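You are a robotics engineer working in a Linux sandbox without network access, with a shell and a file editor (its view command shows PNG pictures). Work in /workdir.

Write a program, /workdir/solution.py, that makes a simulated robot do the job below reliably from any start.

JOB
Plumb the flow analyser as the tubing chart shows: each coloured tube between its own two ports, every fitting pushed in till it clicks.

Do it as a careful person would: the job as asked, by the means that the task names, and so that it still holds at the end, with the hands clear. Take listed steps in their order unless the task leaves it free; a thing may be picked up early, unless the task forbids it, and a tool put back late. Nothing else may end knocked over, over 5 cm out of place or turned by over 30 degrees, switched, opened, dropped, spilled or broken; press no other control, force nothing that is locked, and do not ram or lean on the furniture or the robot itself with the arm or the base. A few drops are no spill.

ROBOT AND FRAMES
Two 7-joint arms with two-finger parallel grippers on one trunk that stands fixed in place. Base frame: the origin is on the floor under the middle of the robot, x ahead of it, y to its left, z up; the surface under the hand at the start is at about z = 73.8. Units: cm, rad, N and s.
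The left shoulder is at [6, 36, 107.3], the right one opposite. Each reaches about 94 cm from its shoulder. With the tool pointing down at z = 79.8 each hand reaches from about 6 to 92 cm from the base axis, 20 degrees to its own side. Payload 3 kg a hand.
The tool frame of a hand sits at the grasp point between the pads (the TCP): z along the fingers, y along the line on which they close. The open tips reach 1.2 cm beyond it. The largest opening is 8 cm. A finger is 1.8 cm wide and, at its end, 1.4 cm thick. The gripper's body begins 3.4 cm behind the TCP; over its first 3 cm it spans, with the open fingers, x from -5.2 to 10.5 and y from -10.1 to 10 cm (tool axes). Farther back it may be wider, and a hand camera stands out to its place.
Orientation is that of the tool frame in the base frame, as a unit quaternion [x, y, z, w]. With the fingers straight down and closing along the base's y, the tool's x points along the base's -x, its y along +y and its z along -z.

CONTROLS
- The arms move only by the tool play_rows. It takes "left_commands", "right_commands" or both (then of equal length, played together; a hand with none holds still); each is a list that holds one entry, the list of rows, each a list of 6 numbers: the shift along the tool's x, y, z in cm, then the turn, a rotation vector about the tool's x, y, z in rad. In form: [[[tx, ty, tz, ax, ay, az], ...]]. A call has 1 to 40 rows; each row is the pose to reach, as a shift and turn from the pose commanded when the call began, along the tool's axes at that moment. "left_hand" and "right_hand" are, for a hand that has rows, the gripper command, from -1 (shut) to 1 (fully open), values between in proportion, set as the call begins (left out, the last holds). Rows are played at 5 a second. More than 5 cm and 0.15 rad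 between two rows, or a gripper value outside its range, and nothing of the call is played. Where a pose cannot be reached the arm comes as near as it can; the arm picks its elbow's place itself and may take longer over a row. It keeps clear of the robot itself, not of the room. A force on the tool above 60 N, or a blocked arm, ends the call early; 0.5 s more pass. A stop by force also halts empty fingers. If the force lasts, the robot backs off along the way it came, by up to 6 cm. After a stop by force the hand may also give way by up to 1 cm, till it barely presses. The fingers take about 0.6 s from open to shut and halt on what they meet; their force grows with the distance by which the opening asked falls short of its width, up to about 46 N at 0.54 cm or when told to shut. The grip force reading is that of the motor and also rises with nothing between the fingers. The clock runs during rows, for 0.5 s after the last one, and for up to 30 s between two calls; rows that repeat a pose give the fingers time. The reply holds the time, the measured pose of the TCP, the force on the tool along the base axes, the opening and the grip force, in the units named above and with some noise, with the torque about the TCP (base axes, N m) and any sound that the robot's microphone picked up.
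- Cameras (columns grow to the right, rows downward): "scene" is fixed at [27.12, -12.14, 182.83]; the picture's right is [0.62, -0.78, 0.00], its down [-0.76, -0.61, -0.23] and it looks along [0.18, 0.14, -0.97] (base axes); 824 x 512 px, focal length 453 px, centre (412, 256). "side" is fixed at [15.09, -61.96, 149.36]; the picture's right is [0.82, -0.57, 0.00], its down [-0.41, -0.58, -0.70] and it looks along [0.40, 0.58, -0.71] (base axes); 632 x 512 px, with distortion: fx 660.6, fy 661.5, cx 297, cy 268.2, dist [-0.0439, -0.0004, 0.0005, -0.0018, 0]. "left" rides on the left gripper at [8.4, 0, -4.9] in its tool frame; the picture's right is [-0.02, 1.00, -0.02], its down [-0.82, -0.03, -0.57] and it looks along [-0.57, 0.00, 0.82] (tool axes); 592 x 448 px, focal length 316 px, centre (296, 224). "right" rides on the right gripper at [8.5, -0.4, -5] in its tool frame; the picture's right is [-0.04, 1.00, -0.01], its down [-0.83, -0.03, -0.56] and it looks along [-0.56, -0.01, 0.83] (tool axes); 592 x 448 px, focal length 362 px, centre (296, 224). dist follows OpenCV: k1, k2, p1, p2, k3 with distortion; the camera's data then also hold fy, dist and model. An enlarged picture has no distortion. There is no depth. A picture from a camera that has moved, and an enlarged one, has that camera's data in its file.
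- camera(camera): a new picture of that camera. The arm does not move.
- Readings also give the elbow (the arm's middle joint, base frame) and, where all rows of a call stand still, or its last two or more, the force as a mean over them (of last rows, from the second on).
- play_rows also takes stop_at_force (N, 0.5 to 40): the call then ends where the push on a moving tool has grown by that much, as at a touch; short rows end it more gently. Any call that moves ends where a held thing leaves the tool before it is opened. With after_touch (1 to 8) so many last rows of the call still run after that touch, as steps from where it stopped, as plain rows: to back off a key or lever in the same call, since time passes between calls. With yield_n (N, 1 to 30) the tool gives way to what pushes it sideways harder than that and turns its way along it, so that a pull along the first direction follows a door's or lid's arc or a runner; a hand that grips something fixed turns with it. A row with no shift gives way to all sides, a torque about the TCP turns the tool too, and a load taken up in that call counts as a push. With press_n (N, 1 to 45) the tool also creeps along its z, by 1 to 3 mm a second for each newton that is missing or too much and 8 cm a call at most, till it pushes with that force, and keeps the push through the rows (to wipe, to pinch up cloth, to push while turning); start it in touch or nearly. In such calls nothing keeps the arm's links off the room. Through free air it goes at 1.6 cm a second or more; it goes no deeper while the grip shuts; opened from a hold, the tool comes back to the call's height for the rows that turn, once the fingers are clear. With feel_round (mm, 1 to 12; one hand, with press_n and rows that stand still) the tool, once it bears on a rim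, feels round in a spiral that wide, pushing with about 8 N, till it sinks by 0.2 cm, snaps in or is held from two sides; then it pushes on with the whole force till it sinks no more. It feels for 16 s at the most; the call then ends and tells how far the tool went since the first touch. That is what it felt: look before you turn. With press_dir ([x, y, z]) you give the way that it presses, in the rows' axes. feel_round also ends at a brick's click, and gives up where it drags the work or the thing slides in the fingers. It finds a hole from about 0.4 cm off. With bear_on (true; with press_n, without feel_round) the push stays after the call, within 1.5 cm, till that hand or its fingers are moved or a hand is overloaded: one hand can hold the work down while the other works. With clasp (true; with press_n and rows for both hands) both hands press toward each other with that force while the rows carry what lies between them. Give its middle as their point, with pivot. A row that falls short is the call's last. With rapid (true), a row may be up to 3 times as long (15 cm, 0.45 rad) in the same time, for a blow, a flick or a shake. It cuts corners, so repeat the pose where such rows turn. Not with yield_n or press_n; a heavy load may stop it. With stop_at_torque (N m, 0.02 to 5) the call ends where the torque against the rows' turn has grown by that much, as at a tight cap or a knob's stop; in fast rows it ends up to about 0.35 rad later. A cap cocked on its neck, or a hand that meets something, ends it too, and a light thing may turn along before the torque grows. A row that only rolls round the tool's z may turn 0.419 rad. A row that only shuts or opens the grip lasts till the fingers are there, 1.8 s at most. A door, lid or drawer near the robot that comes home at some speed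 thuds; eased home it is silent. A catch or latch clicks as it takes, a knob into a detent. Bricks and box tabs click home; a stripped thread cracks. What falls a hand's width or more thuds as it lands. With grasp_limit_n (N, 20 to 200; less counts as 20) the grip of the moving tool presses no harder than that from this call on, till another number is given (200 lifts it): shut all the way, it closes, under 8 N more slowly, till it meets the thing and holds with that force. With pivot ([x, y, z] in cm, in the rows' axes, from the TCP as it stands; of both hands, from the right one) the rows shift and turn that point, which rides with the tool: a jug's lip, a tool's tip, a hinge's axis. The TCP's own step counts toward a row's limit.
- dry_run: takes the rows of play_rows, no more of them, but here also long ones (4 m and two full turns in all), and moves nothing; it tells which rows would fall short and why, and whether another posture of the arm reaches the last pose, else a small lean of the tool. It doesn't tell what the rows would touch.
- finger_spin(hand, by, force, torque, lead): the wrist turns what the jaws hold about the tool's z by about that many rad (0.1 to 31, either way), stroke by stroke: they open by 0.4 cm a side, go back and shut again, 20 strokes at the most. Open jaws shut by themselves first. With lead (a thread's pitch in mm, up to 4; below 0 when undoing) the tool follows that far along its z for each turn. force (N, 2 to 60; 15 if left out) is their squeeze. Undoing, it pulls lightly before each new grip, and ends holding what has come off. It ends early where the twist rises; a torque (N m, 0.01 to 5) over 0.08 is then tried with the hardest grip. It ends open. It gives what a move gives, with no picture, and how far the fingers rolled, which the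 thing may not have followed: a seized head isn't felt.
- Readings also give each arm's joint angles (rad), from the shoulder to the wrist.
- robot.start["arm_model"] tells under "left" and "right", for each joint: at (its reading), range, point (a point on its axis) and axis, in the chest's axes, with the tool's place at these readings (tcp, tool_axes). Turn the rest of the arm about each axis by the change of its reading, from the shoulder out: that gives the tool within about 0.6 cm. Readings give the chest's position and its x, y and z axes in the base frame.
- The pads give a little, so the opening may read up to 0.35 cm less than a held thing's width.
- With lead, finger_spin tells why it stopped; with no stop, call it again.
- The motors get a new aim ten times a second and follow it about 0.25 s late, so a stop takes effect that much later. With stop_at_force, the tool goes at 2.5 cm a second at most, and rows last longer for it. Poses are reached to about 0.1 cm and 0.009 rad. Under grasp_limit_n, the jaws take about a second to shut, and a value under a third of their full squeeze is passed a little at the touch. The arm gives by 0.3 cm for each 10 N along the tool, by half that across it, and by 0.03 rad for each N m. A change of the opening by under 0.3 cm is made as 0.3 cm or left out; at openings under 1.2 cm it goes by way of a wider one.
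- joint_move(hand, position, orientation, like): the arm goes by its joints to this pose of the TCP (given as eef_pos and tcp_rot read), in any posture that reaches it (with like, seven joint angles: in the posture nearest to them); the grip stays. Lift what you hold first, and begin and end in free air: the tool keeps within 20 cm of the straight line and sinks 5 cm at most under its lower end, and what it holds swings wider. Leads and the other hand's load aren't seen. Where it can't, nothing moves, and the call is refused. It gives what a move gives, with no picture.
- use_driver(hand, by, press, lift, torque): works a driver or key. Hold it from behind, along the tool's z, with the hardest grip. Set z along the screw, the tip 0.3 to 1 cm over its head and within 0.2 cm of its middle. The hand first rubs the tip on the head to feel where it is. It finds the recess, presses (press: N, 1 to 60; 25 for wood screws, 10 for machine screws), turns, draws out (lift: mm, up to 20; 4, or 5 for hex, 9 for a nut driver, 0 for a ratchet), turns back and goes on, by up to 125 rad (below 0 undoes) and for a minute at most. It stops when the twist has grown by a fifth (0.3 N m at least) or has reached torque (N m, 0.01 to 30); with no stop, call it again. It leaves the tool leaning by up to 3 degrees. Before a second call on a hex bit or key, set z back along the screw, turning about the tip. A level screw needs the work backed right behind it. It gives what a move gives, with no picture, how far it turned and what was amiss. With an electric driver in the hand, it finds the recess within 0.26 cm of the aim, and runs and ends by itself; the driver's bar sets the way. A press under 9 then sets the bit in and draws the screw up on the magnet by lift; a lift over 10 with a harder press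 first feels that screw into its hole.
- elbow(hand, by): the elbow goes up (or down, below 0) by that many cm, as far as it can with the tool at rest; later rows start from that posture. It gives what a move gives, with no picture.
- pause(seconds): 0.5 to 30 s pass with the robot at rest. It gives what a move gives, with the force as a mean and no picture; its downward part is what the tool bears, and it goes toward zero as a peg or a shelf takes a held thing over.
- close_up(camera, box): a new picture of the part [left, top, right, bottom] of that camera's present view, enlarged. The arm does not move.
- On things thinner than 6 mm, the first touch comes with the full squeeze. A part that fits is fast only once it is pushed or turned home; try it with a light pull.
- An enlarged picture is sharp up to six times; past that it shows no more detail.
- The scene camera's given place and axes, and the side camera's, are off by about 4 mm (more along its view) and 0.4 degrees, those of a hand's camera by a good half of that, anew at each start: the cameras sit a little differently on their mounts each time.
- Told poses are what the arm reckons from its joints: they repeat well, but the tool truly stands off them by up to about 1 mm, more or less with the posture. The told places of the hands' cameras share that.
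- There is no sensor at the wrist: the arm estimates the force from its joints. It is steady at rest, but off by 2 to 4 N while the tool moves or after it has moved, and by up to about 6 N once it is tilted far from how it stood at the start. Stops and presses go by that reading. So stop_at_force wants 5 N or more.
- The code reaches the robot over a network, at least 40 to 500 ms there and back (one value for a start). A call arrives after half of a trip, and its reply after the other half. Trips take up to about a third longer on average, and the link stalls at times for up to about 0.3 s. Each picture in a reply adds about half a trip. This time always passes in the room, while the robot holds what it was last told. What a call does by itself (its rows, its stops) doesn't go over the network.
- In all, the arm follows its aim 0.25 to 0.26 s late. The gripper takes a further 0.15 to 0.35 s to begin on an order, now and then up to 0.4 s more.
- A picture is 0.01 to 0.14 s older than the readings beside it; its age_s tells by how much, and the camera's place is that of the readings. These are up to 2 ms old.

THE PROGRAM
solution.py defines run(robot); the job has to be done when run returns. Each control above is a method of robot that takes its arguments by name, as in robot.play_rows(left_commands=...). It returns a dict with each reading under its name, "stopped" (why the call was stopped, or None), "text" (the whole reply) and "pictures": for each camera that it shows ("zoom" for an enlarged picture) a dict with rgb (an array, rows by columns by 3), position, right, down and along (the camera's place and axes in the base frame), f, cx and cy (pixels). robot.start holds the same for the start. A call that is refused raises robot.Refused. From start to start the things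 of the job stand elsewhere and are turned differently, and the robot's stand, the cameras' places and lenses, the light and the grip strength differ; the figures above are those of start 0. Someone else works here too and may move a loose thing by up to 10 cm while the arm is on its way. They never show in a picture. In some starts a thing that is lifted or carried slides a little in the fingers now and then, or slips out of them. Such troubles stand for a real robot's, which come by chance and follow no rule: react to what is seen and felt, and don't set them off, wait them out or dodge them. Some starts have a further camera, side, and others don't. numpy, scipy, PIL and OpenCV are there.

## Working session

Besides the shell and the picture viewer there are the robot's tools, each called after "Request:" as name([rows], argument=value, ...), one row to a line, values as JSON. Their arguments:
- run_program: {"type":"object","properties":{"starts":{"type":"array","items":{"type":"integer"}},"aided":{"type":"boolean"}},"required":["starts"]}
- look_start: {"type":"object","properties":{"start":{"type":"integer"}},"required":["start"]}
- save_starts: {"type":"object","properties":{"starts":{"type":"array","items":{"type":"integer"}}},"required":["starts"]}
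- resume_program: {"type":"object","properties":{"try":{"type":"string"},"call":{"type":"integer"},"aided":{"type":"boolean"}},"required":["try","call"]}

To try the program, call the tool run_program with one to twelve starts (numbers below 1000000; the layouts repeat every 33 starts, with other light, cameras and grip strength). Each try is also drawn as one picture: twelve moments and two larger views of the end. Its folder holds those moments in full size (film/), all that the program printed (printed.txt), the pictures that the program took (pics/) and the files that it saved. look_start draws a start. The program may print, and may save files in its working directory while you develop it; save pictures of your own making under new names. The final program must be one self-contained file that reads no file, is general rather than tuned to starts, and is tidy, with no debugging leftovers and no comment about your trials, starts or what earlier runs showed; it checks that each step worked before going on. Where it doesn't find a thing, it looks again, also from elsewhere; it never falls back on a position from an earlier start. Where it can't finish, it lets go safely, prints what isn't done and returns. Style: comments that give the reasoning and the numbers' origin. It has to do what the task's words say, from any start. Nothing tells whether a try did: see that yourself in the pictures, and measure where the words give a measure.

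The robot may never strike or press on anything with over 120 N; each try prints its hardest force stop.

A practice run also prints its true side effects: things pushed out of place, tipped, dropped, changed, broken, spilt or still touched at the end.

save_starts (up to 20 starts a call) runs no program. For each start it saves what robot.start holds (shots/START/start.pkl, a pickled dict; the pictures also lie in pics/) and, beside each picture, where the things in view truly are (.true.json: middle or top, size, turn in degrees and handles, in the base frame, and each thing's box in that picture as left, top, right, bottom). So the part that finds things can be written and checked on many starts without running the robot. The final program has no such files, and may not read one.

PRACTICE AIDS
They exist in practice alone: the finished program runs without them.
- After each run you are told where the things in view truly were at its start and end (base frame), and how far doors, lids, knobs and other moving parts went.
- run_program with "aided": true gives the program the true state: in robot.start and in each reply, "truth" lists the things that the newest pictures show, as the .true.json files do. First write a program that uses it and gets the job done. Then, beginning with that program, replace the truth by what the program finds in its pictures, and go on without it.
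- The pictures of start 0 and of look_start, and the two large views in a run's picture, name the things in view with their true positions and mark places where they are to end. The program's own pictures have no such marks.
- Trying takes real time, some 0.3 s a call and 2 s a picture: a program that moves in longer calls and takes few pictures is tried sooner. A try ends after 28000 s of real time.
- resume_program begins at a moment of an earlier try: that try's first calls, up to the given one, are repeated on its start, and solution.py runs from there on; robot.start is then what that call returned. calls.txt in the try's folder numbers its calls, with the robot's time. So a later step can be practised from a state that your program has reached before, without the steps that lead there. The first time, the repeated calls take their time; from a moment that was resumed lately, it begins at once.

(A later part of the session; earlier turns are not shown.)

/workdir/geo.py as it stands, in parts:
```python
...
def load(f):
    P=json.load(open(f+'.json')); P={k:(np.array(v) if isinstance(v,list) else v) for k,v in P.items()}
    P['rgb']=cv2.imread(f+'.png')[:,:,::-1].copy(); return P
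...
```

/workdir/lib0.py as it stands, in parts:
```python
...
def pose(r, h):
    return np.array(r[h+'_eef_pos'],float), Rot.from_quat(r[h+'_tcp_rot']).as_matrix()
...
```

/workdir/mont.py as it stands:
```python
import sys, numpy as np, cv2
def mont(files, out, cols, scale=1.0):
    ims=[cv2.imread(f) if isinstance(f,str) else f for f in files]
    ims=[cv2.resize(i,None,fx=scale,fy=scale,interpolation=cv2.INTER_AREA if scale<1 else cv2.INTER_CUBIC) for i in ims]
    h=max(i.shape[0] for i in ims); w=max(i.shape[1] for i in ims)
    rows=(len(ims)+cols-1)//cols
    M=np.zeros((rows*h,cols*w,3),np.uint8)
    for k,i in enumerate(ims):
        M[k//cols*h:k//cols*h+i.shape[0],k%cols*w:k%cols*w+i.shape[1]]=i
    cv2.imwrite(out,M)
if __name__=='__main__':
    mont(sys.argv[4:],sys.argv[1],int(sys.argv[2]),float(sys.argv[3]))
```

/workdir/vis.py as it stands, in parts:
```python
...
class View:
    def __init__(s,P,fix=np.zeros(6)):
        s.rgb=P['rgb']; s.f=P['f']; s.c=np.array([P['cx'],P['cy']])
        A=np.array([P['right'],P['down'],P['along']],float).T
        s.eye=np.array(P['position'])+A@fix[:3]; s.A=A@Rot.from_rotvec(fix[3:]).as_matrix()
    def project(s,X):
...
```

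```bash
cd /workdir; mkdir -p src; cat > src/a_head.py <<'E'
"""Plumb the flow analyser: each coloured tube between the two ports that the chart gives it.

1. Find the ten ports with both hand cameras, and from those views the cameras' mounting errors.
2. Read the colour of each port off the chart.
3. Tube by tube: take one fitting, hoist the tube clear of the others, lay it down before its
   ports and push the fitting in till it snaps; then do the same with the other fitting.
4. Look at all the ports again and redo whatever is not home.

Lengths are in cm, angles in rad, forces in N, places in the base frame unless stated.
"""
import cv2
import numpy as np
from scipy.optimize import least_squares
from scipy.spatial import cKDTree
from scipy.spatial.transform import Rotation

UP = np.array([0.0, 0.0, 1.0])
DEG = np.pi / 180

# Nominal sizes, measured in enlarged pictures. Real parts differ from them by a few percent.
BENCH_Z = 73.8          # as the job states it; only aims the first look
PORT_COUNT = 10         # pump 3, mixer 4, photometer 2, waste 1: left to right, as on the chart
PORT_HEIGHT = 4.65      # a port's axis over the bench
HEX_RADIUS = 0.8        # a fitting's hexagonal body, to its corners
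HEX_HALF = 1.2          # half of that body's length
AXIS_HEIGHT = 0.7       # the axis of a fitting that lies on a flat
STEM = 1.0              # the steel stem ahead of the body; all of it goes into the port
CONE = 0.8              # the white cone behind the body, where the tube comes out
TUBE = 0.4              # a tube's thickness
HANG = 37.0             # how far a tube hangs down from the hand that holds one fitting

# Hue of each tube in degrees, and how far a colour cast or shade may move it.
HUES = {"red": (2, 22), "yellow": (50, 22), "green": (140, 28), "blue": (225, 17),
        "purple": (271, 24)}

# With the fingers leaning forward by this much, the hand's body clears the modules' front edge
# at a port, while its camera still clears the things on the bench at a pick.
LEAN = 20 * DEG


def unit(v):
    v = np.asarray(v, float)
    return v / np.linalg.norm(v, axis=-1, keepdims=True)


def wrap(angle):
    return (angle + np.pi) % (2 * np.pi) - np.pi


def heading(yaw):
    return np.array([np.cos(yaw), np.sin(yaw), 0.0])


def attitude(yaw, lean):
    """Tool axes with the fingers closing level, leaning from straight down toward yaw."""
    return Rotation.from_euler("ZY", [yaw, -lean]).as_matrix() @ np.diag([-1.0, 1.0, -1.0])


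def grid(*spans):
    """All points of a box whose spans are given as (from, to, count)."""
    axes = np.meshgrid(*[np.linspace(*span) for span in spans], indexing="ij")
    return np.stack(axes, -1).reshape(-1, len(spans))


def best_line(points, tolerance):
    """Indices of the largest set of points that lie on one straight line."""
    best = np.arange(min(len(points), 1))
    for i, a in enumerate(points):
        for b in points[:i]:
            if np.linalg.norm(b - a) > 4 * tolerance:
                along = unit(b - a)
                off = points - a - np.outer((points - a) @ along, along)
                near = np.flatnonzero(np.linalg.norm(off, axis=1) < tolerance)
                if len(near) > len(best):
                    best = near
    return best


E
cat > src/b_vision.py <<'E'
# ---------------------------------------------------------------------------------- seeing

class View:
    """A hand camera's picture with its geometry."""

    def __init__(self, picture, fix):
        self.rgb = np.ascontiguousarray(picture["rgb"], dtype=np.uint8)
        self.f = picture["f"]
        self.centre = np.array([picture["cx"], picture["cy"]], float)
        self.size = np.array(self.rgb.shape[1::-1])
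        self.told_eye = np.array(picture["position"], float)
        self.told_axes = np.array([picture[k] for k in ("right", "down", "along")], float).T
        self.masks = {}
        self.correct(fix)

    def correct(self, fix):
        """Apply the camera's mounting error: a shift and a turn, in the camera's axes."""
        self.eye = self.told_eye + self.told_axes @ fix[:3]
        self.axes = self.told_axes @ Rotation.from_rotvec(fix[3:]).as_matrix()

    def project(self, points):
        q = (np.asarray(points) - self.eye) @ self.axes
        return self.centre + self.f * q[..., :2] / np.maximum(q[..., 2:], 1e-3)

    def rays(self, pixels):
        q = (np.asarray(pixels, float) - self.centre) / self.f
        return unit(np.concatenate([q, np.ones_like(q[..., :1])], -1) @ self.axes.T)

    def on_plane(self, pixels, level, normal=UP):
        rays = self.rays(pixels)
        return self.eye + rays * ((level - self.eye @ normal) / (rays @ normal))[..., None]

    def px_per_cm(self, points):
        return self.f / ((points - self.eye) @ self.axes[:, 2])

    def holds(self, pixels, margin=1):
        return np.all((pixels > margin) & (pixels < self.size - margin), axis=-1)

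    def mask(self, colour):
        if not self.masks:
            self.masks = colour_masks(self.rgb)
        return self.masks[colour]


def pixels_of(mask):
    """Centres of a mask's pixels: the picture's corner is at (0, 0)."""
    return np.argwhere(mask)[:, ::-1] + 0.5


def sample(image, pixels):
    """The image's values at a two-dimensional array of pixels."""
    at = np.asarray(pixels - 0.5, np.float32)
    return cv2.remap(np.asarray(image, np.float32), at[..., 0], at[..., 1], cv2.INTER_LINEAR)


def colour_masks(rgb):
    """Which pixels show each tube colour.

    The bench can be tinted much like a tube, so the cut in saturation is set for each picture,
    half way between the background and the pixels that are surely of that colour.
    """
    hue, saturation, value = cv2.split(cv2.cvtColor(
        cv2.GaussianBlur(rgb.astype(np.float32) / 255, (0, 0), 0.6), cv2.COLOR_RGB2HSV))
    masks = {}
    for colour, (middle, spread) in HUES.items():
        off = wrap((hue - middle) * DEG)
        purity = saturation * np.clip(np.cos(off), 0, 1)
        chroma = purity * value
        in_hue = np.abs(off) < spread * DEG
        dull, faint = np.percentile(purity, 75), np.percentile(chroma, 75)
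        sure = in_hue & (purity > max(0.42, dull + 0.1)) & (chroma > max(0.17, faint + 0.07))
        masks[colour] = np.zeros(hue.shape, np.uint8)
        if sure.sum() < 8:
            continue
        cut = max(0.3, (dull + np.median(purity[sure])) / 2)
        likely = in_hue & (purity > cut) & (chroma > 0.3 * np.median(chroma[sure]))
        count, parts = cv2.connectedComponents((likely | sure).astype(np.uint8))
        masks[colour] = (np.bincount(parts[sure], minlength=count) > 2)[parts].astype(np.uint8)
    return masks


def centre_on_bores(view, points, across):
    """Move guesses on the modules' face to the middle of the dark bore beside each.

    Also gives how clearly a light ring closes round each: near 0.8 for a port, near 0 for
    a letter. The bore's radius is 0.3 cm and the ring's 0.8 cm.
    """
    grey = cv2.cvtColor(view.rgb, cv2.COLOR_RGB2GRAY)
    face = np.array([across, UP])
    disc = grid((-0.5, 0.5, 21), (-0.5, 0.5, 21))
    disc = disc[np.linalg.norm(disc, axis=1) < 0.52] @ face
    for _ in range(6):
        patch = sample(grey, view.project(points[:, None] + disc))
        patch -= patch.min(1, keepdims=True)
        dark = np.clip(1.75 - 2.5 * patch / (patch.max(1, keepdims=True) + 1), 0, 1)
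        points = points + dark @ disc / dark.sum(1, keepdims=True)
    circle = np.array([heading(a)[:2] for a in np.arange(16) * np.pi / 8]) @ face
    ring = sample(grey, view.project(points[:, None] + 0.57 * circle))
    bore = sample(grey, view.project(points[:, None] + 0.12 * circle))
    return points, (ring.min(1) - bore.max(1)) / (ring.max(1) + 10)


def port_pixels(view, level, across):
    """Pixels of all ports in a view, given their rough height and the way the row runs."""
    grey = cv2.cvtColor(view.rgb, cv2.COLOR_RGB2GRAY).astype(np.float32)
    spots = cv2.GaussianBlur(grey, (0, 0), 1.3) - cv2.GaussianBlur(grey, (0, 0), 4)
    pixels = pixels_of((spots == cv2.erode(spots, np.ones((5, 5)))) & (spots < -3))
    points = view.on_plane(pixels[view.rays(pixels)[:, 2] < -0.2], level)
    points = points[np.linalg.norm(points - view.eye, axis=1) < 75]
    if not len(points):
        return np.zeros((0, 2))
    points, clarity = centre_on_bores(view, points, across)
    kept = []
    for i in np.argsort(-clarity):
        if clarity[i] > 0.35 and all(np.linalg.norm(points[i] - points[j]) > 2 for j in kept):
            kept.append(i)
    return view.project(points[kept][best_line(points[kept], 0.7)])


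def chart_colours(view):
    """The colours of the chart's row of dots from left to right, or None if it isn't all seen.

    A dot is the thickest place on its line, about twice as thick as the line, and each
    colour has two.
    """
    grey = cv2.cvtColor(view.rgb, cv2.COLOR_RGB2GRAY)
    paper = (cv2.cvtColor(view.rgb, cv2.COLOR_RGB2HSV)[..., 1] < 70) & (grey > 70)
    circle = np.array([heading(a)[:2] for a in np.arange(24) * np.pi / 12])
    dots = []
    for colour in HUES:
        depth = cv2.distanceTransform(view.mask(colour), cv2.DIST_L2, cv2.DIST_MASK_PRECISE)
        smooth = cv2.GaussianBlur(depth, (0, 0), 1)
        peaks = (smooth == cv2.dilate(smooth, np.ones((11, 11)))) & (depth > 2.5)
        found = []
        for pixel, radius in zip(pixels_of(peaks), depth[peaks]):
            if sample(paper, [pixel + (1.5 * radius + 2) * circle] + np.zeros(2)).mean() > 0.5:
                found.append((radius, colour, pixel))
        dots += sorted(found, key=lambda dot: -dot[0])[:4]
    if len(dots) < PORT_COUNT:
        return None
    usual = np.sort([dot[0] for dot in dots])[-PORT_COUNT // 2]
    dots = [dot for dot in dots if dot[0] > 0.65 * usual]
    row = [dots[i] for i in best_line(np.array([dot[2] for dot in dots]), 0.7 * usual)]
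    bearing = [np.arctan2(*view.rays(dot[2])[1::-1]) for dot in row]
    colours = [row[i][1] for i in np.argsort(bearing)[::-1]]
    return colours if all(colours.count(colour) == 2 for colour in HUES) else None


class Fitting:
    """A fitting's pose: the middle of its body, yaw, pitch (stem up), roll, and its scale."""

    # The body's corners; its ends are chamfered by 0.08 cm.
    CORNERS = np.array([[x, r * np.cos(a), r * np.sin(a)]
                        for x, r in ((-HEX_HALF, HEX_RADIUS - 0.08), (0.08 - HEX_HALF, HEX_RADIUS),
                                     (HEX_HALF - 0.08, HEX_RADIUS), (HEX_HALF, HEX_RADIUS - 0.08))
                        for a in np.arange(6) * np.pi / 3])

    def __init__(self, colour, pose, match=0.0):
        self.colour, self.pose, self.match = colour, np.array(pose, float), match
        self.middle = self.pose[:3]
        self.yaw, self.pitch, self.roll, self.scale = self.pose[3:]
        self.axes = Rotation.from_euler("ZYX", [self.yaw, -self.pitch, self.roll]).as_matrix()

    def point(self, along):
        """A point of the axis, by its nominal distance ahead of the middle."""
        return self.middle + self.axes[:, 0] * along * self.scale

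    def corners(self):
        return self.middle + self.scale * self.CORNERS @ self.axes.T

    def changed(self, shift=(0, 0, 0), yaw=0, pitch=0, roll=0):
        return Fitting(self.colour, self.pose + [*shift, yaw, pitch, roll, 0], self.match)


def outline_edges(view, fitting, reach):
    """Search across the body's expected outline for the rim of its colour.

    Gives the outline's normals, how far along each the rim was found (pixels), and the number
    of places searched. Where the colour runs on, as into the tube, nothing is found.
    """
    corners = view.project(fitting.corners())
    hull = cv2.convexHull(corners.astype(np.float32))[:, 0].astype(float)
    sides = np.roll(hull, -1, axis=0) - hull
    lengths = np.linalg.norm(sides, axis=1)
    at = (np.arange(60) + 0.5) / 60 * lengths.sum()
    side = np.searchsorted(np.cumsum(lengths), at)
    along = unit(sides[side])
    points = hull[side] + along * (at - (np.cumsum(lengths) - lengths)[side])[:, None]
    normals = along[:, ::-1] * [1, -1]
    normals *= np.sign(np.sum(normals * (points - corners.mean(0)), axis=1))[:, None]
    steps = np.linspace(-reach, reach, 41) * view.px_per_cm(fitting.middle)
    lines = points[:, None] + steps[:, None] * normals[:, None]
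    inside = sample(view.mask(fitting.colour), lines) > 0.5
    rim = inside[:, :-1] & ~inside[:, 1:] & view.holds(lines[:, 1:])
    between = (steps[:-1] + steps[1:]) / 2
    nearest = between[np.argmin(np.where(rim, np.abs(between), np.inf), axis=1)]
    found = rim.any(1)
    return (normals[found], (np.sum(points * normals, axis=1) + nearest)[found],
            np.sum(view.holds(points) | found))


def fit_fitting(views, guess, doubt, start=None):
    """Fit the body's outline to the views. doubt: how far each number of the guess may be off.

    The result's match is the share of the outline that was found where the fit puts it,
    in the view where that share is least.
    """
    def gaps(pose):
        body = Fitting(guess.colour, pose)
        return [((view.project(body.corners()) @ normals.T).max(0) - rim)
                / view.px_per_cm(body.middle) / blur
                for view, blur, (normals, rim, _) in zip(views, blurs, edges)]

    def misfit(pose, slack):
        # A Cauchy loss discounts shadows and crossing tubes. Neighbouring rim points err
        # alike, so each counts for a quarter of a measurement.
        gap = np.concatenate(gaps(pose))
        robust = np.sign(gap) * slack * np.sqrt(np.log1p((gap / slack) ** 2))
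        return np.concatenate([robust / 2, (pose - guess.pose) / doubt])

    fitting = start or guess
    if not all(view.holds(view.project(fitting.middle), -40) for view in views):
        return Fitting(guess.colour, fitting.pose)
    blurs = [0.02 + 0.5 / view.px_per_cm(guess.middle) for view in views]
    for reach, slack in ((0.6, 4), (0.4, 2.5), (0.25, 1.5), (0.15, 1)):
        edges = [outline_edges(view, fitting, reach + blur) for view, blur in zip(views, blurs)]
        fitting = Fitting(guess.colour, least_squares(
            misfit, fitting.pose, args=(slack,), x_scale=doubt, max_nfev=8).x)
    fitting.match = min(np.sum(np.abs(gap) < 2) / max(edge[2], 20)
                        for gap, edge in zip(gaps(fitting.pose), edges))
    return fitting


def best_fit(views, guess, doubt, starts):
    return max((fit_fitting(views, guess, np.array(doubt), start) for start in starts),
               key=lambda fitting: fitting.match)


def tail_evidence(view, fitting):
    """How well the picture behind the body shows a white cone and then the tube, 0 to 2."""
    def patch(image, along, half_width):
        points = grid((*along, 5), (-half_width, half_width, 9), (0, 0, 1)) @ fitting.axes.T
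        return sample(image, view.project(fitting.middle + points).reshape(5, 9, 2))

    white = patch(view.rgb.min(2), (-HEX_HALF - 0.7, -HEX_HALF - 0.3), 0.3).mean() / 150
    end = -HEX_HALF - CONE
    tube = patch(view.mask(fitting.colour), (end - 1.3, end - 0.3), 0.6).max(1).mean()
    return min(white, 1) + tube


def lying_fittings(view, colour, bench, scale, wanted):
    """Fittings of one colour in a view from above, at the places that wanted(point) allows."""
    mask = view.mask(colour)
    level = bench + AXIS_HEIGHT
    # The body is at least 0.7 cm thick from its rim to its middle, two tubes side by side 0.4.
    depth = cv2.distanceTransform(cv2.morphologyEx(mask, cv2.MORPH_CLOSE, np.ones((3, 3))),
                                  cv2.DIST_L2, cv2.DIST_MASK_PRECISE)
    inner = depth > 0
    depth[inner] = (depth[inner] - 0.5) / view.px_per_cm(view.on_plane(pixels_of(inner), level))
    count, cores = cv2.connectedComponents((depth > 0.43).astype(np.uint8))
    found = []
    for core in range(1, count):
        pixel = pixels_of(cores == core).mean(0)
        middle = view.on_plane(pixel, level)
        if depth[cores == core].max() > 1.4 or not view.holds(pixel, 8) or not wanted(middle):
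            continue
        turns = [Fitting(colour, [*middle, yaw, 0, 0, scale])
                 for yaw in np.arange(-18, 18) * 10 * DEG]
        evidence = np.array([tail_evidence(view, turn) for turn in turns])
        guess = turns[np.argmax(2 * evidence + np.roll(evidence, 1) + np.roll(evidence, -1))]
        fitting = best_fit([view], guess, [1, 1, 0.05, 0.5, 0.03, 0.2, 0.08], [guess])
        if fitting.match > 0.55 and tail_evidence(view, fitting) > 0.8 and all(
                np.linalg.norm(fitting.middle - other.middle) > 1.2 for other in found):
            found.append(fitting)
    return found


E
cat > t1.py <<'E'
import pickle,glob,time
exec(open('src/a_head.py').read()+open('src/b_vision.py').read())
from mont import mont
np.set_printoptions(precision=2,suppress=True)
COL={'red':(255,0,0),'yellow':(255,255,0),'green':(0,255,0),'blue':(0,80,255),'purple':(255,0,255)}
def lab(v):
    im=(v.rgb*0.35).astype(np.uint8)
    for c in HUES: im[v.mask(c)>0]=COL[c]
    return im[::-1,::-1,::-1].copy()
if __name__=='__main__':
  ims=[]
  for d in sorted(glob.glob('runs/010*')):
    L=pickle.load(open(d+'/log.pkl','rb'))
    V=[View(l['P'],np.zeros(6)) for l in L]
    print(d,[len(port_pixels(v,78.4,heading(np.pi/2))) for v in V[:2]],chart_colours(V[2]))
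    for v,l in zip(V[3:],L[3:]):
        t0=time.time(); o=[]
        T=[t for t in l['r']['truth'] if 'fitting' in t['name'] and v.holds(v.project(t['centre']),8)]
        for c in HUES:
            for f in lying_fittings(v,c,T[0]['centre'][2]-.7,1,lambda p:p[0]<80):
                t=min(T,key=lambda t:np.linalg.norm(t['centre']-f.middle))
                o.append(f"{c[0]} {np.linalg.norm(t['centre']-f.point(.1)):.1f}/{f.yaw/DEG-t['yaw']-90:.0f} m{f.match:.2f} s{f.scale:.2f}")
        print('  ',len(T),len(o),'|'.join(o),round(time.time()-t0,1))
        ims.append(lab(v))
  mont(ims[:8],'my/a.png',4,0.7)
E
python3 t1.py
```

```text
runs/010_start12 [7, 10] None
   5 5 r 0.3/-16 m0.60 s1.00|r 0.3/5 m0.73 s1.05|y 0.2/-2 m0.77 s1.03|y 0.2/6 m0.88 s1.02|p 0.3/15 m0.70 s1.01 2.5
   8 6 r 0.5/14 m0.82 s1.00|r 0.4/16 m0.73 s0.99|g 0.5/-17 m0.62 s0.98|g 0.4/-11 m0.92 s0.99|p 0.2/-3 m0.97 s0.98|p 0.2/-5 m0.93 s1.00 2.5
runs/010_start15 [9, 10] ['red', 'blue', 'yellow', 'blue', 'red', 'yellow', 'green', 'green', 'purple', 'purple']
   6 4 r 0.3/5 m0.77 s1.00|r 0.4/-0 m0.98 s1.03|y 0.3/2 m0.88 s1.05|y 0.4/8 m0.88 s1.01 1.9
   8 4 r 0.7/4 m0.87 s1.04|r 0.6/7 m0.72 s0.98|g 0.4/-15 m0.70 s0.93|b 0.4/-6 m0.85 s1.06 2.2
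runs/010_start16 [7, 7] None
   9 9 r 0.2/-14 m0.93 s0.97|r 0.3/-8 m1.00 s0.97|y 0.1/-4 m1.00 s1.03|y 0.2/-1 m1.00 s1.06|g 0.3/9 m0.82 s0.98|b 0.3/-2 m0.88 s1.04|b 0.2/3 m0.95 s1.04|p 0.2/-17 m0.73 s0.92|p 0.3/14 m0.58 s0.91 2.9
   7 5 r 0.2/-13 m0.58 s0.88|b 0.1/8 m0.67 s0.99|b 0.1/5 m0.75 s1.02|p 0.1/11 m0.92 s0.92|p 0.1/-12 m0.90 s0.94 2.2
runs/010_start3 [9, 7] None
   8 7 r 0.2/3 m0.93 s1.01|r 0.2/-1 m0.95 s1.01|y 0.3/11 m0.85 s1.00|y 0.2/10 m0.85 s0.97|b 0.4/1 m0.75 s1.03|p 0.3/-0 m0.82 s1.05|p 0.1/-1 m0.73 s0.97 2.5
   6 5 g 0.1/-12 m0.82 s0.98|g 0.1/-9 m0.77 s0.99|b 0.2/17 m0.58 s0.99|b 0.1/12 m0.58 s0.99|p 0.4/-0 m0.78 s1.03 1.9
runs/010_start4 [10, 9] ['red', 'blue', 'yellow', 'blue', 'red', 'yellow', 'green', 'green', 'purple', 'purple']
   8 7 r 0.7/-10 m0.93 s0.99|r 0.6/-5 m0.98 s0.96|y 0.4/3 m1.00 s1.04|y 0.5/4 m1.00 s1.04|b 0.4/2 m0.80 s1.03|b 0.5/3 m1.00 s1.04|p 0.6/10 m0.70 s0.95 2.5
   8 7 r 0.6/-9 m0.98 s0.96|r 0.6/-11 m0.95 s0.96|g 0.4/-4 m0.93 s0.99|b 0.4/10 m0.88 s1.01|b 0.4/-14 m0.85 s1.04|p 0.3/-2 m1.00 s1.03|p 0.4/5 m1.00 s1.04 2.8
runs/010_start9 [7, 10] ['red', 'blue', 'yellow', 'blue', 'red', 'yellow', 'green', 'green', 'purple', 'purple']
   5 5 r 0.2/-10 m0.88 s0.97|r 0.1/6 m0.90 s0.99|y 0.1/-17 m0.72 s0.96|y 0.1/1 m0.87 s1.00|p 0.4/7 m0.75 s0.94 1.7
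   8 8 r 0.0/1 m0.98 s1.04|y 0.3/-2 m1.00 s1.01|g 0.3/-8 m0.90 s0.96|g 0.3/17 m0.65 s0.93|b 0.3/6 m0.80 s0.97|b 0.3/6 m0.90 s0.99|p 0.2/1 m0.90 s0.99|p 0.2/-2 m0.92 s1.00 2.6
```

View /workdir/my/a.png

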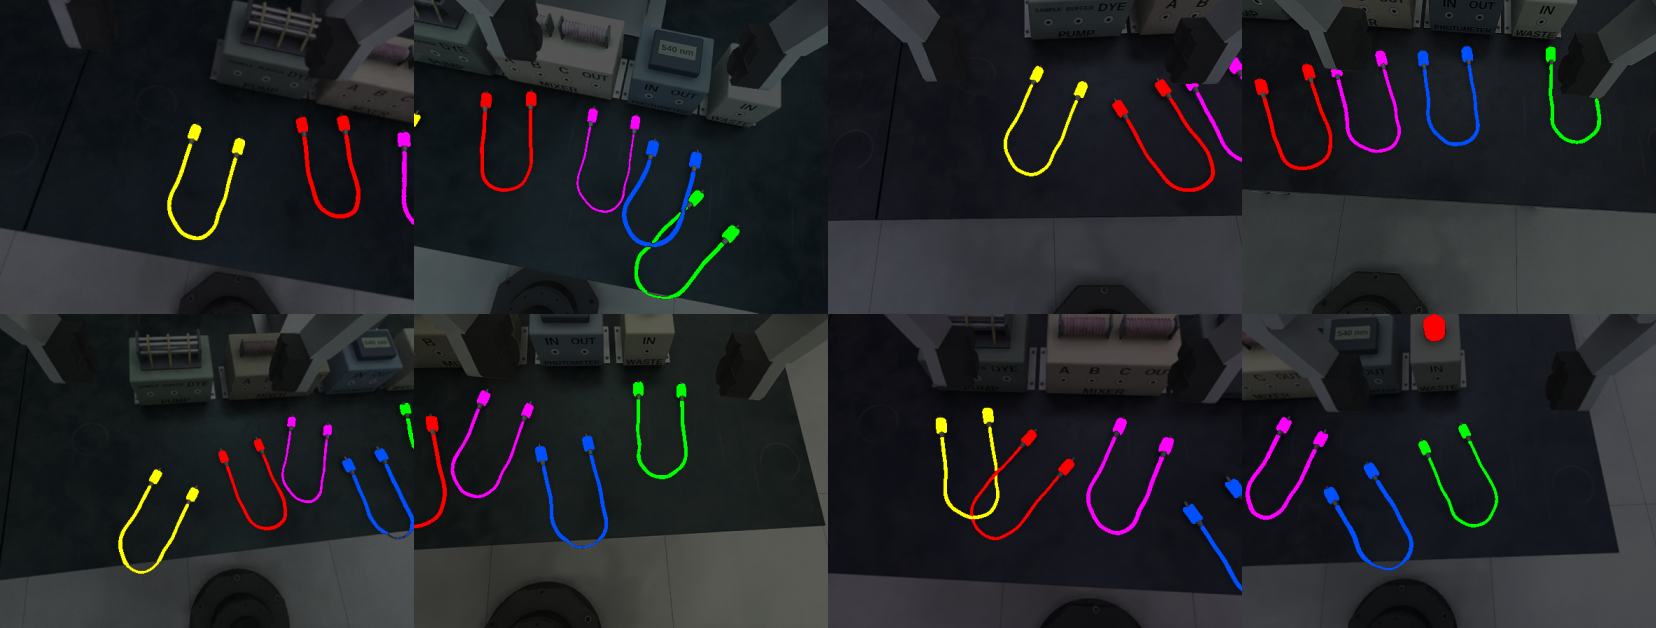

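```bash
cd /workdir && ls && cat src/a_head.py
```

```text
geo.py
lib0.py
m.sh
mont.py
my
pics
runs
shots
solution.py
src
start0
t1.py
vis.py
"""Plumb the flow analyser: each coloured tube between the two ports that the chart gives it.

1. Find the ten ports with both hand cameras, and from those views the cameras' mounting errors.
2. Read the colour of each port off the chart.
3. Tube by tube: take one fitting, hoist the tube clear of the others, lay it down before its
   ports and push the fitting in till it snaps; then do the same with the other fitting.
4. Look at all the ports again and redo whatever is not home.

Lengths are in cm, angles in rad, forces in N, places in the base frame unless stated.
"""
import cv2
import numpy as np
from scipy.optimize import least_squares
from scipy.spatial import cKDTree
from scipy.spatial.transform import Rotation

UP = np.array([0.0, 0.0, 1.0])
DEG = np.pi / 180

# Nominal sizes, measured in enlarged pictures. Real parts differ from them by a few percent.
BENCH_Z = 73.8          # as the job states it; only aims the first look
PORT_COUNT = 10         # pump 3, mixer 4, photometer 2, waste 1: left to right, as on the chart
PORT_HEIGHT = 4.65      # a port's axis over the bench
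HEX_RADIUS = 0.8        # a fitting's hexagonal body, to its corners
HEX_HALF = 1.2          # half of that body's length
AXIS_HEIGHT = 0.7       # the axis of a fitting that lies on a flat
STEM = 1.0              # the steel stem ahead of the body; all of it goes into the port
CONE = 0.8              # the white cone behind the body, where the tube comes out
TUBE = 0.4              # a tube's thickness
HANG = 37.0             # how far a tube hangs down from the hand that holds one fitting

# Hue of each tube in degrees, and how far a colour cast or shade may move it.
HUES = {"red": (2, 22), "yellow": (50, 22), "green": (140, 28), "blue": (225, 17),
        "purple": (271, 24)}

# With the fingers leaning forward by this much, the hand's body clears the modules' front edge
# at a port, while its camera still clears the things on the bench at a pick.
LEAN = 20 * DEG


def unit(v):
    v = np.asarray(v, float)
    return v / np.linalg.norm(v, axis=-1, keepdims=True)


def wrap(angle):
    return (angle + np.pi) % (2 * np.pi) - np.pi


def heading(yaw):
    return np.array([np.cos(yaw), np.sin(yaw), 0.0])


def attitude(yaw, lean):
    """Tool axes with the fingers closing level, leaning from straight down toward yaw."""
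    return Rotation.from_euler("ZY", [yaw, -lean]).as_matrix() @ np.diag([-1.0, 1.0, -1.0])


def grid(*spans):
    """All points of a box whose spans are given as (from, to, count)."""
    axes = np.meshgrid(*[np.linspace(*span) for span in spans], indexing="ij")
    return np.stack(axes, -1).reshape(-1, len(spans))


def best_line(points, tolerance):
    """Indices of the largest set of points that lie on one straight line."""
    best = np.arange(min(len(points), 1))
    for i, a in enumerate(points):
        for b in points[:i]:
            if np.linalg.norm(b - a) > 4 * tolerance:
                along = unit(b - a)
                off = points - a - np.outer((points - a) @ along, along)
                near = np.flatnonzero(np.linalg.norm(off, axis=1) < tolerance)
                if len(near) > len(best):
                    best = near
    return best
```

```bash
cd /workdir && cat src/b_vision.py
```

```text
# ---------------------------------------------------------------------------------- seeing

class View:
    """A hand camera's picture with its geometry."""

    def __init__(self, picture, fix):
        self.rgb = np.ascontiguousarray(picture["rgb"], dtype=np.uint8)
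        self.f = picture["f"]
        self.centre = np.array([picture["cx"], picture["cy"]], float)
        self.size = np.array(self.rgb.shape[1::-1])
        self.told_eye = np.array(picture["position"], float)
        self.told_axes = np.array([picture[k] for k in ("right", "down", "along")], float).T
        self.masks = {}
        self.correct(fix)

    def correct(self, fix):
        """Apply the camera's mounting error: a shift and a turn, in the camera's axes."""
        self.eye = self.told_eye + self.told_axes @ fix[:3]
        self.axes = self.told_axes @ Rotation.from_rotvec(fix[3:]).as_matrix()

    def project(self, points):
        q = (np.asarray(points) - self.eye) @ self.axes
        return self.centre + self.f * q[..., :2] / np.maximum(q[..., 2:], 1e-3)

    def rays(self, pixels):
        q = (np.asarray(pixels, float) - self.centre) / self.f
        return unit(np.concatenate([q, np.ones_like(q[..., :1])], -1) @ self.axes.T)

    def on_plane(self, pixels, level, normal=UP):
        rays = self.rays(pixels)
        return self.eye + rays * ((level - self.eye @ normal) / (rays @ normal))[..., None]

    def px_per_cm(self, points):
        return self.f / ((points - self.eye) @ self.axes[:, 2])

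    def holds(self, pixels, margin=1):
        return np.all((pixels > margin) & (pixels < self.size - margin), axis=-1)

    def mask(self, colour):
        if not self.masks:
            self.masks = colour_masks(self.rgb)
        return self.masks[colour]


def pixels_of(mask):
    """Centres of a mask's pixels: the picture's corner is at (0, 0)."""
    return np.argwhere(mask)[:, ::-1] + 0.5


def sample(image, pixels):
    """The image's values at a two-dimensional array of pixels."""
    at = np.asarray(pixels - 0.5, np.float32)
    return cv2.remap(np.asarray(image, np.float32), at[..., 0], at[..., 1], cv2.INTER_LINEAR)


def colour_masks(rgb):
    """Which pixels show each tube colour.

    The bench can be tinted much like a tube, so the cut in saturation is set for each picture,
    half way between the background and the pixels that are surely of that colour.
    """
    hue, saturation, value = cv2.split(cv2.cvtColor(
        cv2.GaussianBlur(rgb.astype(np.float32) / 255, (0, 0), 0.6), cv2.COLOR_RGB2HSV))
    masks = {}
    for colour, (middle, spread) in HUES.items():
        off = wrap((hue - middle) * DEG)
        purity = saturation * np.clip(np.cos(off), 0, 1)
        chroma = purity * value
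        in_hue = np.abs(off) < spread * DEG
        dull, faint = np.percentile(purity, 75), np.percentile(chroma, 75)
        sure = in_hue & (purity > max(0.42, dull + 0.1)) & (chroma > max(0.17, faint + 0.07))
        masks[colour] = np.zeros(hue.shape, np.uint8)
        if sure.sum() < 8:
            continue
        cut = max(0.3, (dull + np.median(purity[sure])) / 2)
        likely = in_hue & (purity > cut) & (chroma > 0.3 * np.median(chroma[sure]))
        count, parts = cv2.connectedComponents((likely | sure).astype(np.uint8))
        masks[colour] = (np.bincount(parts[sure], minlength=count) > 2)[parts].astype(np.uint8)
    return masks


def centre_on_bores(view, points, across):
    """Move guesses on the modules' face to the middle of the dark bore beside each.

    Also gives how clearly a light ring closes round each: near 0.8 for a port, near 0 for
    a letter. The bore's radius is 0.3 cm and the ring's 0.8 cm.
    """
    grey = cv2.cvtColor(view.rgb, cv2.COLOR_RGB2GRAY)
    face = np.array([across, UP])
    disc = grid((-0.5, 0.5, 21), (-0.5, 0.5, 21))
    disc = disc[np.linalg.norm(disc, axis=1) < 0.52] @ face
    for _ in range(6):
        patch = sample(grey, view.project(points[:, None] + disc))
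        patch -= patch.min(1, keepdims=True)
        dark = np.clip(1.75 - 2.5 * patch / (patch.max(1, keepdims=True) + 1), 0, 1)
        points = points + dark @ disc / dark.sum(1, keepdims=True)
    circle = np.array([heading(a)[:2] for a in np.arange(16) * np.pi / 8]) @ face
    ring = sample(grey, view.project(points[:, None] + 0.57 * circle))
    bore = sample(grey, view.project(points[:, None] + 0.12 * circle))
    return points, (ring.min(1) - bore.max(1)) / (ring.max(1) + 10)


def port_pixels(view, level, across):
    """Pixels of all ports in a view, given their rough height and the way the row runs."""
    grey = cv2.cvtColor(view.rgb, cv2.COLOR_RGB2GRAY).astype(np.float32)
    spots = cv2.GaussianBlur(grey, (0, 0), 1.3) - cv2.GaussianBlur(grey, (0, 0), 4)
    pixels = pixels_of((spots == cv2.erode(spots, np.ones((5, 5)))) & (spots < -3))
    points = view.on_plane(pixels[view.rays(pixels)[:, 2] < -0.2], level)
    points = points[np.linalg.norm(points - view.eye, axis=1) < 75]
    if not len(points):
        return np.zeros((0, 2))
    points, clarity = centre_on_bores(view, points, across)
    kept = []
    for i in np.argsort(-clarity):
        if clarity[i] > 0.35 and all(np.linalg.norm(points[i] - points[j]) > 2 for j in kept):
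            kept.append(i)
    return view.project(points[kept][best_line(points[kept], 0.7)])


def chart_colours(view):
    """The colours of the chart's row of dots from left to right, or None if it isn't all seen.

    A dot is the thickest place on its line, about twice as thick as the line, and each
    colour has two.
    """
    grey = cv2.cvtColor(view.rgb, cv2.COLOR_RGB2GRAY)
    paper = (cv2.cvtColor(view.rgb, cv2.COLOR_RGB2HSV)[..., 1] < 70) & (grey > 70)
    circle = np.array([heading(a)[:2] for a in np.arange(24) * np.pi / 12])
    dots = []
    for colour in HUES:
        depth = cv2.distanceTransform(view.mask(colour), cv2.DIST_L2, cv2.DIST_MASK_PRECISE)
        smooth = cv2.GaussianBlur(depth, (0, 0), 1)
        peaks = (smooth == cv2.dilate(smooth, np.ones((11, 11)))) & (depth > 2.5)
        found = []
        for pixel, radius in zip(pixels_of(peaks), depth[peaks]):
            if sample(paper, [pixel + (1.5 * radius + 2) * circle] + np.zeros(2)).mean() > 0.5:
                found.append((radius, colour, pixel))
        dots += sorted(found, key=lambda dot: -dot[0])[:4]
    if len(dots) < PORT_COUNT:
        return None
    usual = np.sort([dot[0] for dot in dots])[-PORT_COUNT // 2]
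    dots = [dot for dot in dots if dot[0] > 0.65 * usual]
    row = [dots[i] for i in best_line(np.array([dot[2] for dot in dots]), 0.7 * usual)]
    bearing = [np.arctan2(*view.rays(dot[2])[1::-1]) for dot in row]
    colours = [row[i][1] for i in np.argsort(bearing)[::-1]]
    return colours if all(colours.count(colour) == 2 for colour in HUES) else None


class Fitting:
    """A fitting's pose: the middle of its body, yaw, pitch (stem up), roll, and its scale."""

    # The body's corners; its ends are chamfered by 0.08 cm.
    CORNERS = np.array([[x, r * np.cos(a), r * np.sin(a)]
                        for x, r in ((-HEX_HALF, HEX_RADIUS - 0.08), (0.08 - HEX_HALF, HEX_RADIUS),
                                     (HEX_HALF - 0.08, HEX_RADIUS), (HEX_HALF, HEX_RADIUS - 0.08))
                        for a in np.arange(6) * np.pi / 3])

    def __init__(self, colour, pose, match=0.0):
        self.colour, self.pose, self.match = colour, np.array(pose, float), match
        self.middle = self.pose[:3]
        self.yaw, self.pitch, self.roll, self.scale = self.pose[3:]
        self.axes = Rotation.from_euler("ZYX", [self.yaw, -self.pitch, self.roll]).as_matrix()

    def point(self, along):
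        """A point of the axis, by its nominal distance ahead of the middle."""
        return self.middle + self.axes[:, 0] * along * self.scale

    def corners(self):
        return self.middle + self.scale * self.CORNERS @ self.axes.T

    def changed(self, shift=(0, 0, 0), yaw=0, pitch=0, roll=0):
        return Fitting(self.colour, self.pose + [*shift, yaw, pitch, roll, 0], self.match)


def outline_edges(view, fitting, reach):
    """Search across the body's expected outline for the rim of its colour.

    Gives the outline's normals, how far along each the rim was found (pixels), and the number
    of places searched. Where the colour runs on, as into the tube, nothing is found.
    """
    corners = view.project(fitting.corners())
    hull = cv2.convexHull(corners.astype(np.float32))[:, 0].astype(float)
    sides = np.roll(hull, -1, axis=0) - hull
    lengths = np.linalg.norm(sides, axis=1)
    at = (np.arange(60) + 0.5) / 60 * lengths.sum()
    side = np.searchsorted(np.cumsum(lengths), at)
    along = unit(sides[side])
    points = hull[side] + along * (at - (np.cumsum(lengths) - lengths)[side])[:, None]
    normals = along[:, ::-1] * [1, -1]
    normals *= np.sign(np.sum(normals * (points - corners.mean(0)), axis=1))[:, None]
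    steps = np.linspace(-reach, reach, 41) * view.px_per_cm(fitting.middle)
    lines = points[:, None] + steps[:, None] * normals[:, None]
    inside = sample(view.mask(fitting.colour), lines) > 0.5
    rim = inside[:, :-1] & ~inside[:, 1:] & view.holds(lines[:, 1:])
    between = (steps[:-1] + steps[1:]) / 2
    nearest = between[np.argmin(np.where(rim, np.abs(between), np.inf), axis=1)]
    found = rim.any(1)
    return (normals[found], (np.sum(points * normals, axis=1) + nearest)[found],
            np.sum(view.holds(points) | found))


def fit_fitting(views, guess, doubt, start=None):
    """Fit the body's outline to the views. doubt: how far each number of the guess may be off.

    The result's match is the share of the outline that was found where the fit puts it,
    in the view where that share is least.
    """
    def gaps(pose):
        body = Fitting(guess.colour, pose)
        return [((view.project(body.corners()) @ normals.T).max(0) - rim)
                / view.px_per_cm(body.middle) / blur
                for view, blur, (normals, rim, _) in zip(views, blurs, edges)]

    def misfit(pose, slack):
        # A Cauchy loss discounts shadows and crossing tubes. Neighbouring rim points err
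        # alike, so each counts for a quarter of a measurement.
        gap = np.concatenate(gaps(pose))
        robust = np.sign(gap) * slack * np.sqrt(np.log1p((gap / slack) ** 2))
        return np.concatenate([robust / 2, (pose - guess.pose) / doubt])

    fitting = start or guess
    if not all(view.holds(view.project(fitting.middle), -40) for view in views):
        return Fitting(guess.colour, fitting.pose)
    blurs = [0.02 + 0.5 / view.px_per_cm(guess.middle) for view in views]
    for reach, slack in ((0.6, 4), (0.4, 2.5), (0.25, 1.5), (0.15, 1)):
        edges = [outline_edges(view, fitting, reach + blur) for view, blur in zip(views, blurs)]
        fitting = Fitting(guess.colour, least_squares(
            misfit, fitting.pose, args=(slack,), x_scale=doubt, max_nfev=8).x)
    fitting.match = min(np.sum(np.abs(gap) < 2) / max(edge[2], 20)
                        for gap, edge in zip(gaps(fitting.pose), edges))
    return fitting


def best_fit(views, guess, doubt, starts):
    return max((fit_fitting(views, guess, np.array(doubt), start) for start in starts),
               key=lambda fitting: fitting.match)


def tail_evidence(view, fitting):
    """How well the picture behind the body shows a white cone and then the tube, 0 to 2."""
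    def patch(image, along, half_width):
        points = grid((*along, 5), (-half_width, half_width, 9), (0, 0, 1)) @ fitting.axes.T
        return sample(image, view.project(fitting.middle + points).reshape(5, 9, 2))

    white = patch(view.rgb.min(2), (-HEX_HALF - 0.7, -HEX_HALF - 0.3), 0.3).mean() / 150
    end = -HEX_HALF - CONE
    tube = patch(view.mask(fitting.colour), (end - 1.3, end - 0.3), 0.6).max(1).mean()
    return min(white, 1) + tube


def lying_fittings(view, colour, bench, scale, wanted):
    """Fittings of one colour in a view from above, at the places that wanted(point) allows."""
    mask = view.mask(colour)
    level = bench + AXIS_HEIGHT
    # The body is at least 0.7 cm thick from its rim to its middle, two tubes side by side 0.4.
    depth = cv2.distanceTransform(cv2.morphologyEx(mask, cv2.MORPH_CLOSE, np.ones((3, 3))),
                                  cv2.DIST_L2, cv2.DIST_MASK_PRECISE)
    inner = depth > 0
    depth[inner] = (depth[inner] - 0.5) / view.px_per_cm(view.on_plane(pixels_of(inner), level))
    count, cores = cv2.connectedComponents((depth > 0.43).astype(np.uint8))
    found = []
    for core in range(1, count):
        pixel = pixels_of(cores == core).mean(0)
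        middle = view.on_plane(pixel, level)
        if depth[cores == core].max() > 1.4 or not view.holds(pixel, 8) or not wanted(middle):
            continue
        turns = [Fitting(colour, [*middle, yaw, 0, 0, scale])
                 for yaw in np.arange(-18, 18) * 10 * DEG]
        evidence = np.array([tail_evidence(view, turn) for turn in turns])
        guess = turns[np.argmax(2 * evidence + np.roll(evidence, 1) + np.roll(evidence, -1))]
        fitting = best_fit([view], guess, [1, 1, 0.05, 0.5, 0.03, 0.2, 0.08], [guess])
        if fitting.match > 0.55 and tail_evidence(view, fitting) > 0.8 and all(
                np.linalg.norm(fitting.middle - other.middle) > 1.2 for other in found):
            found.append(fitting)
    return found
```

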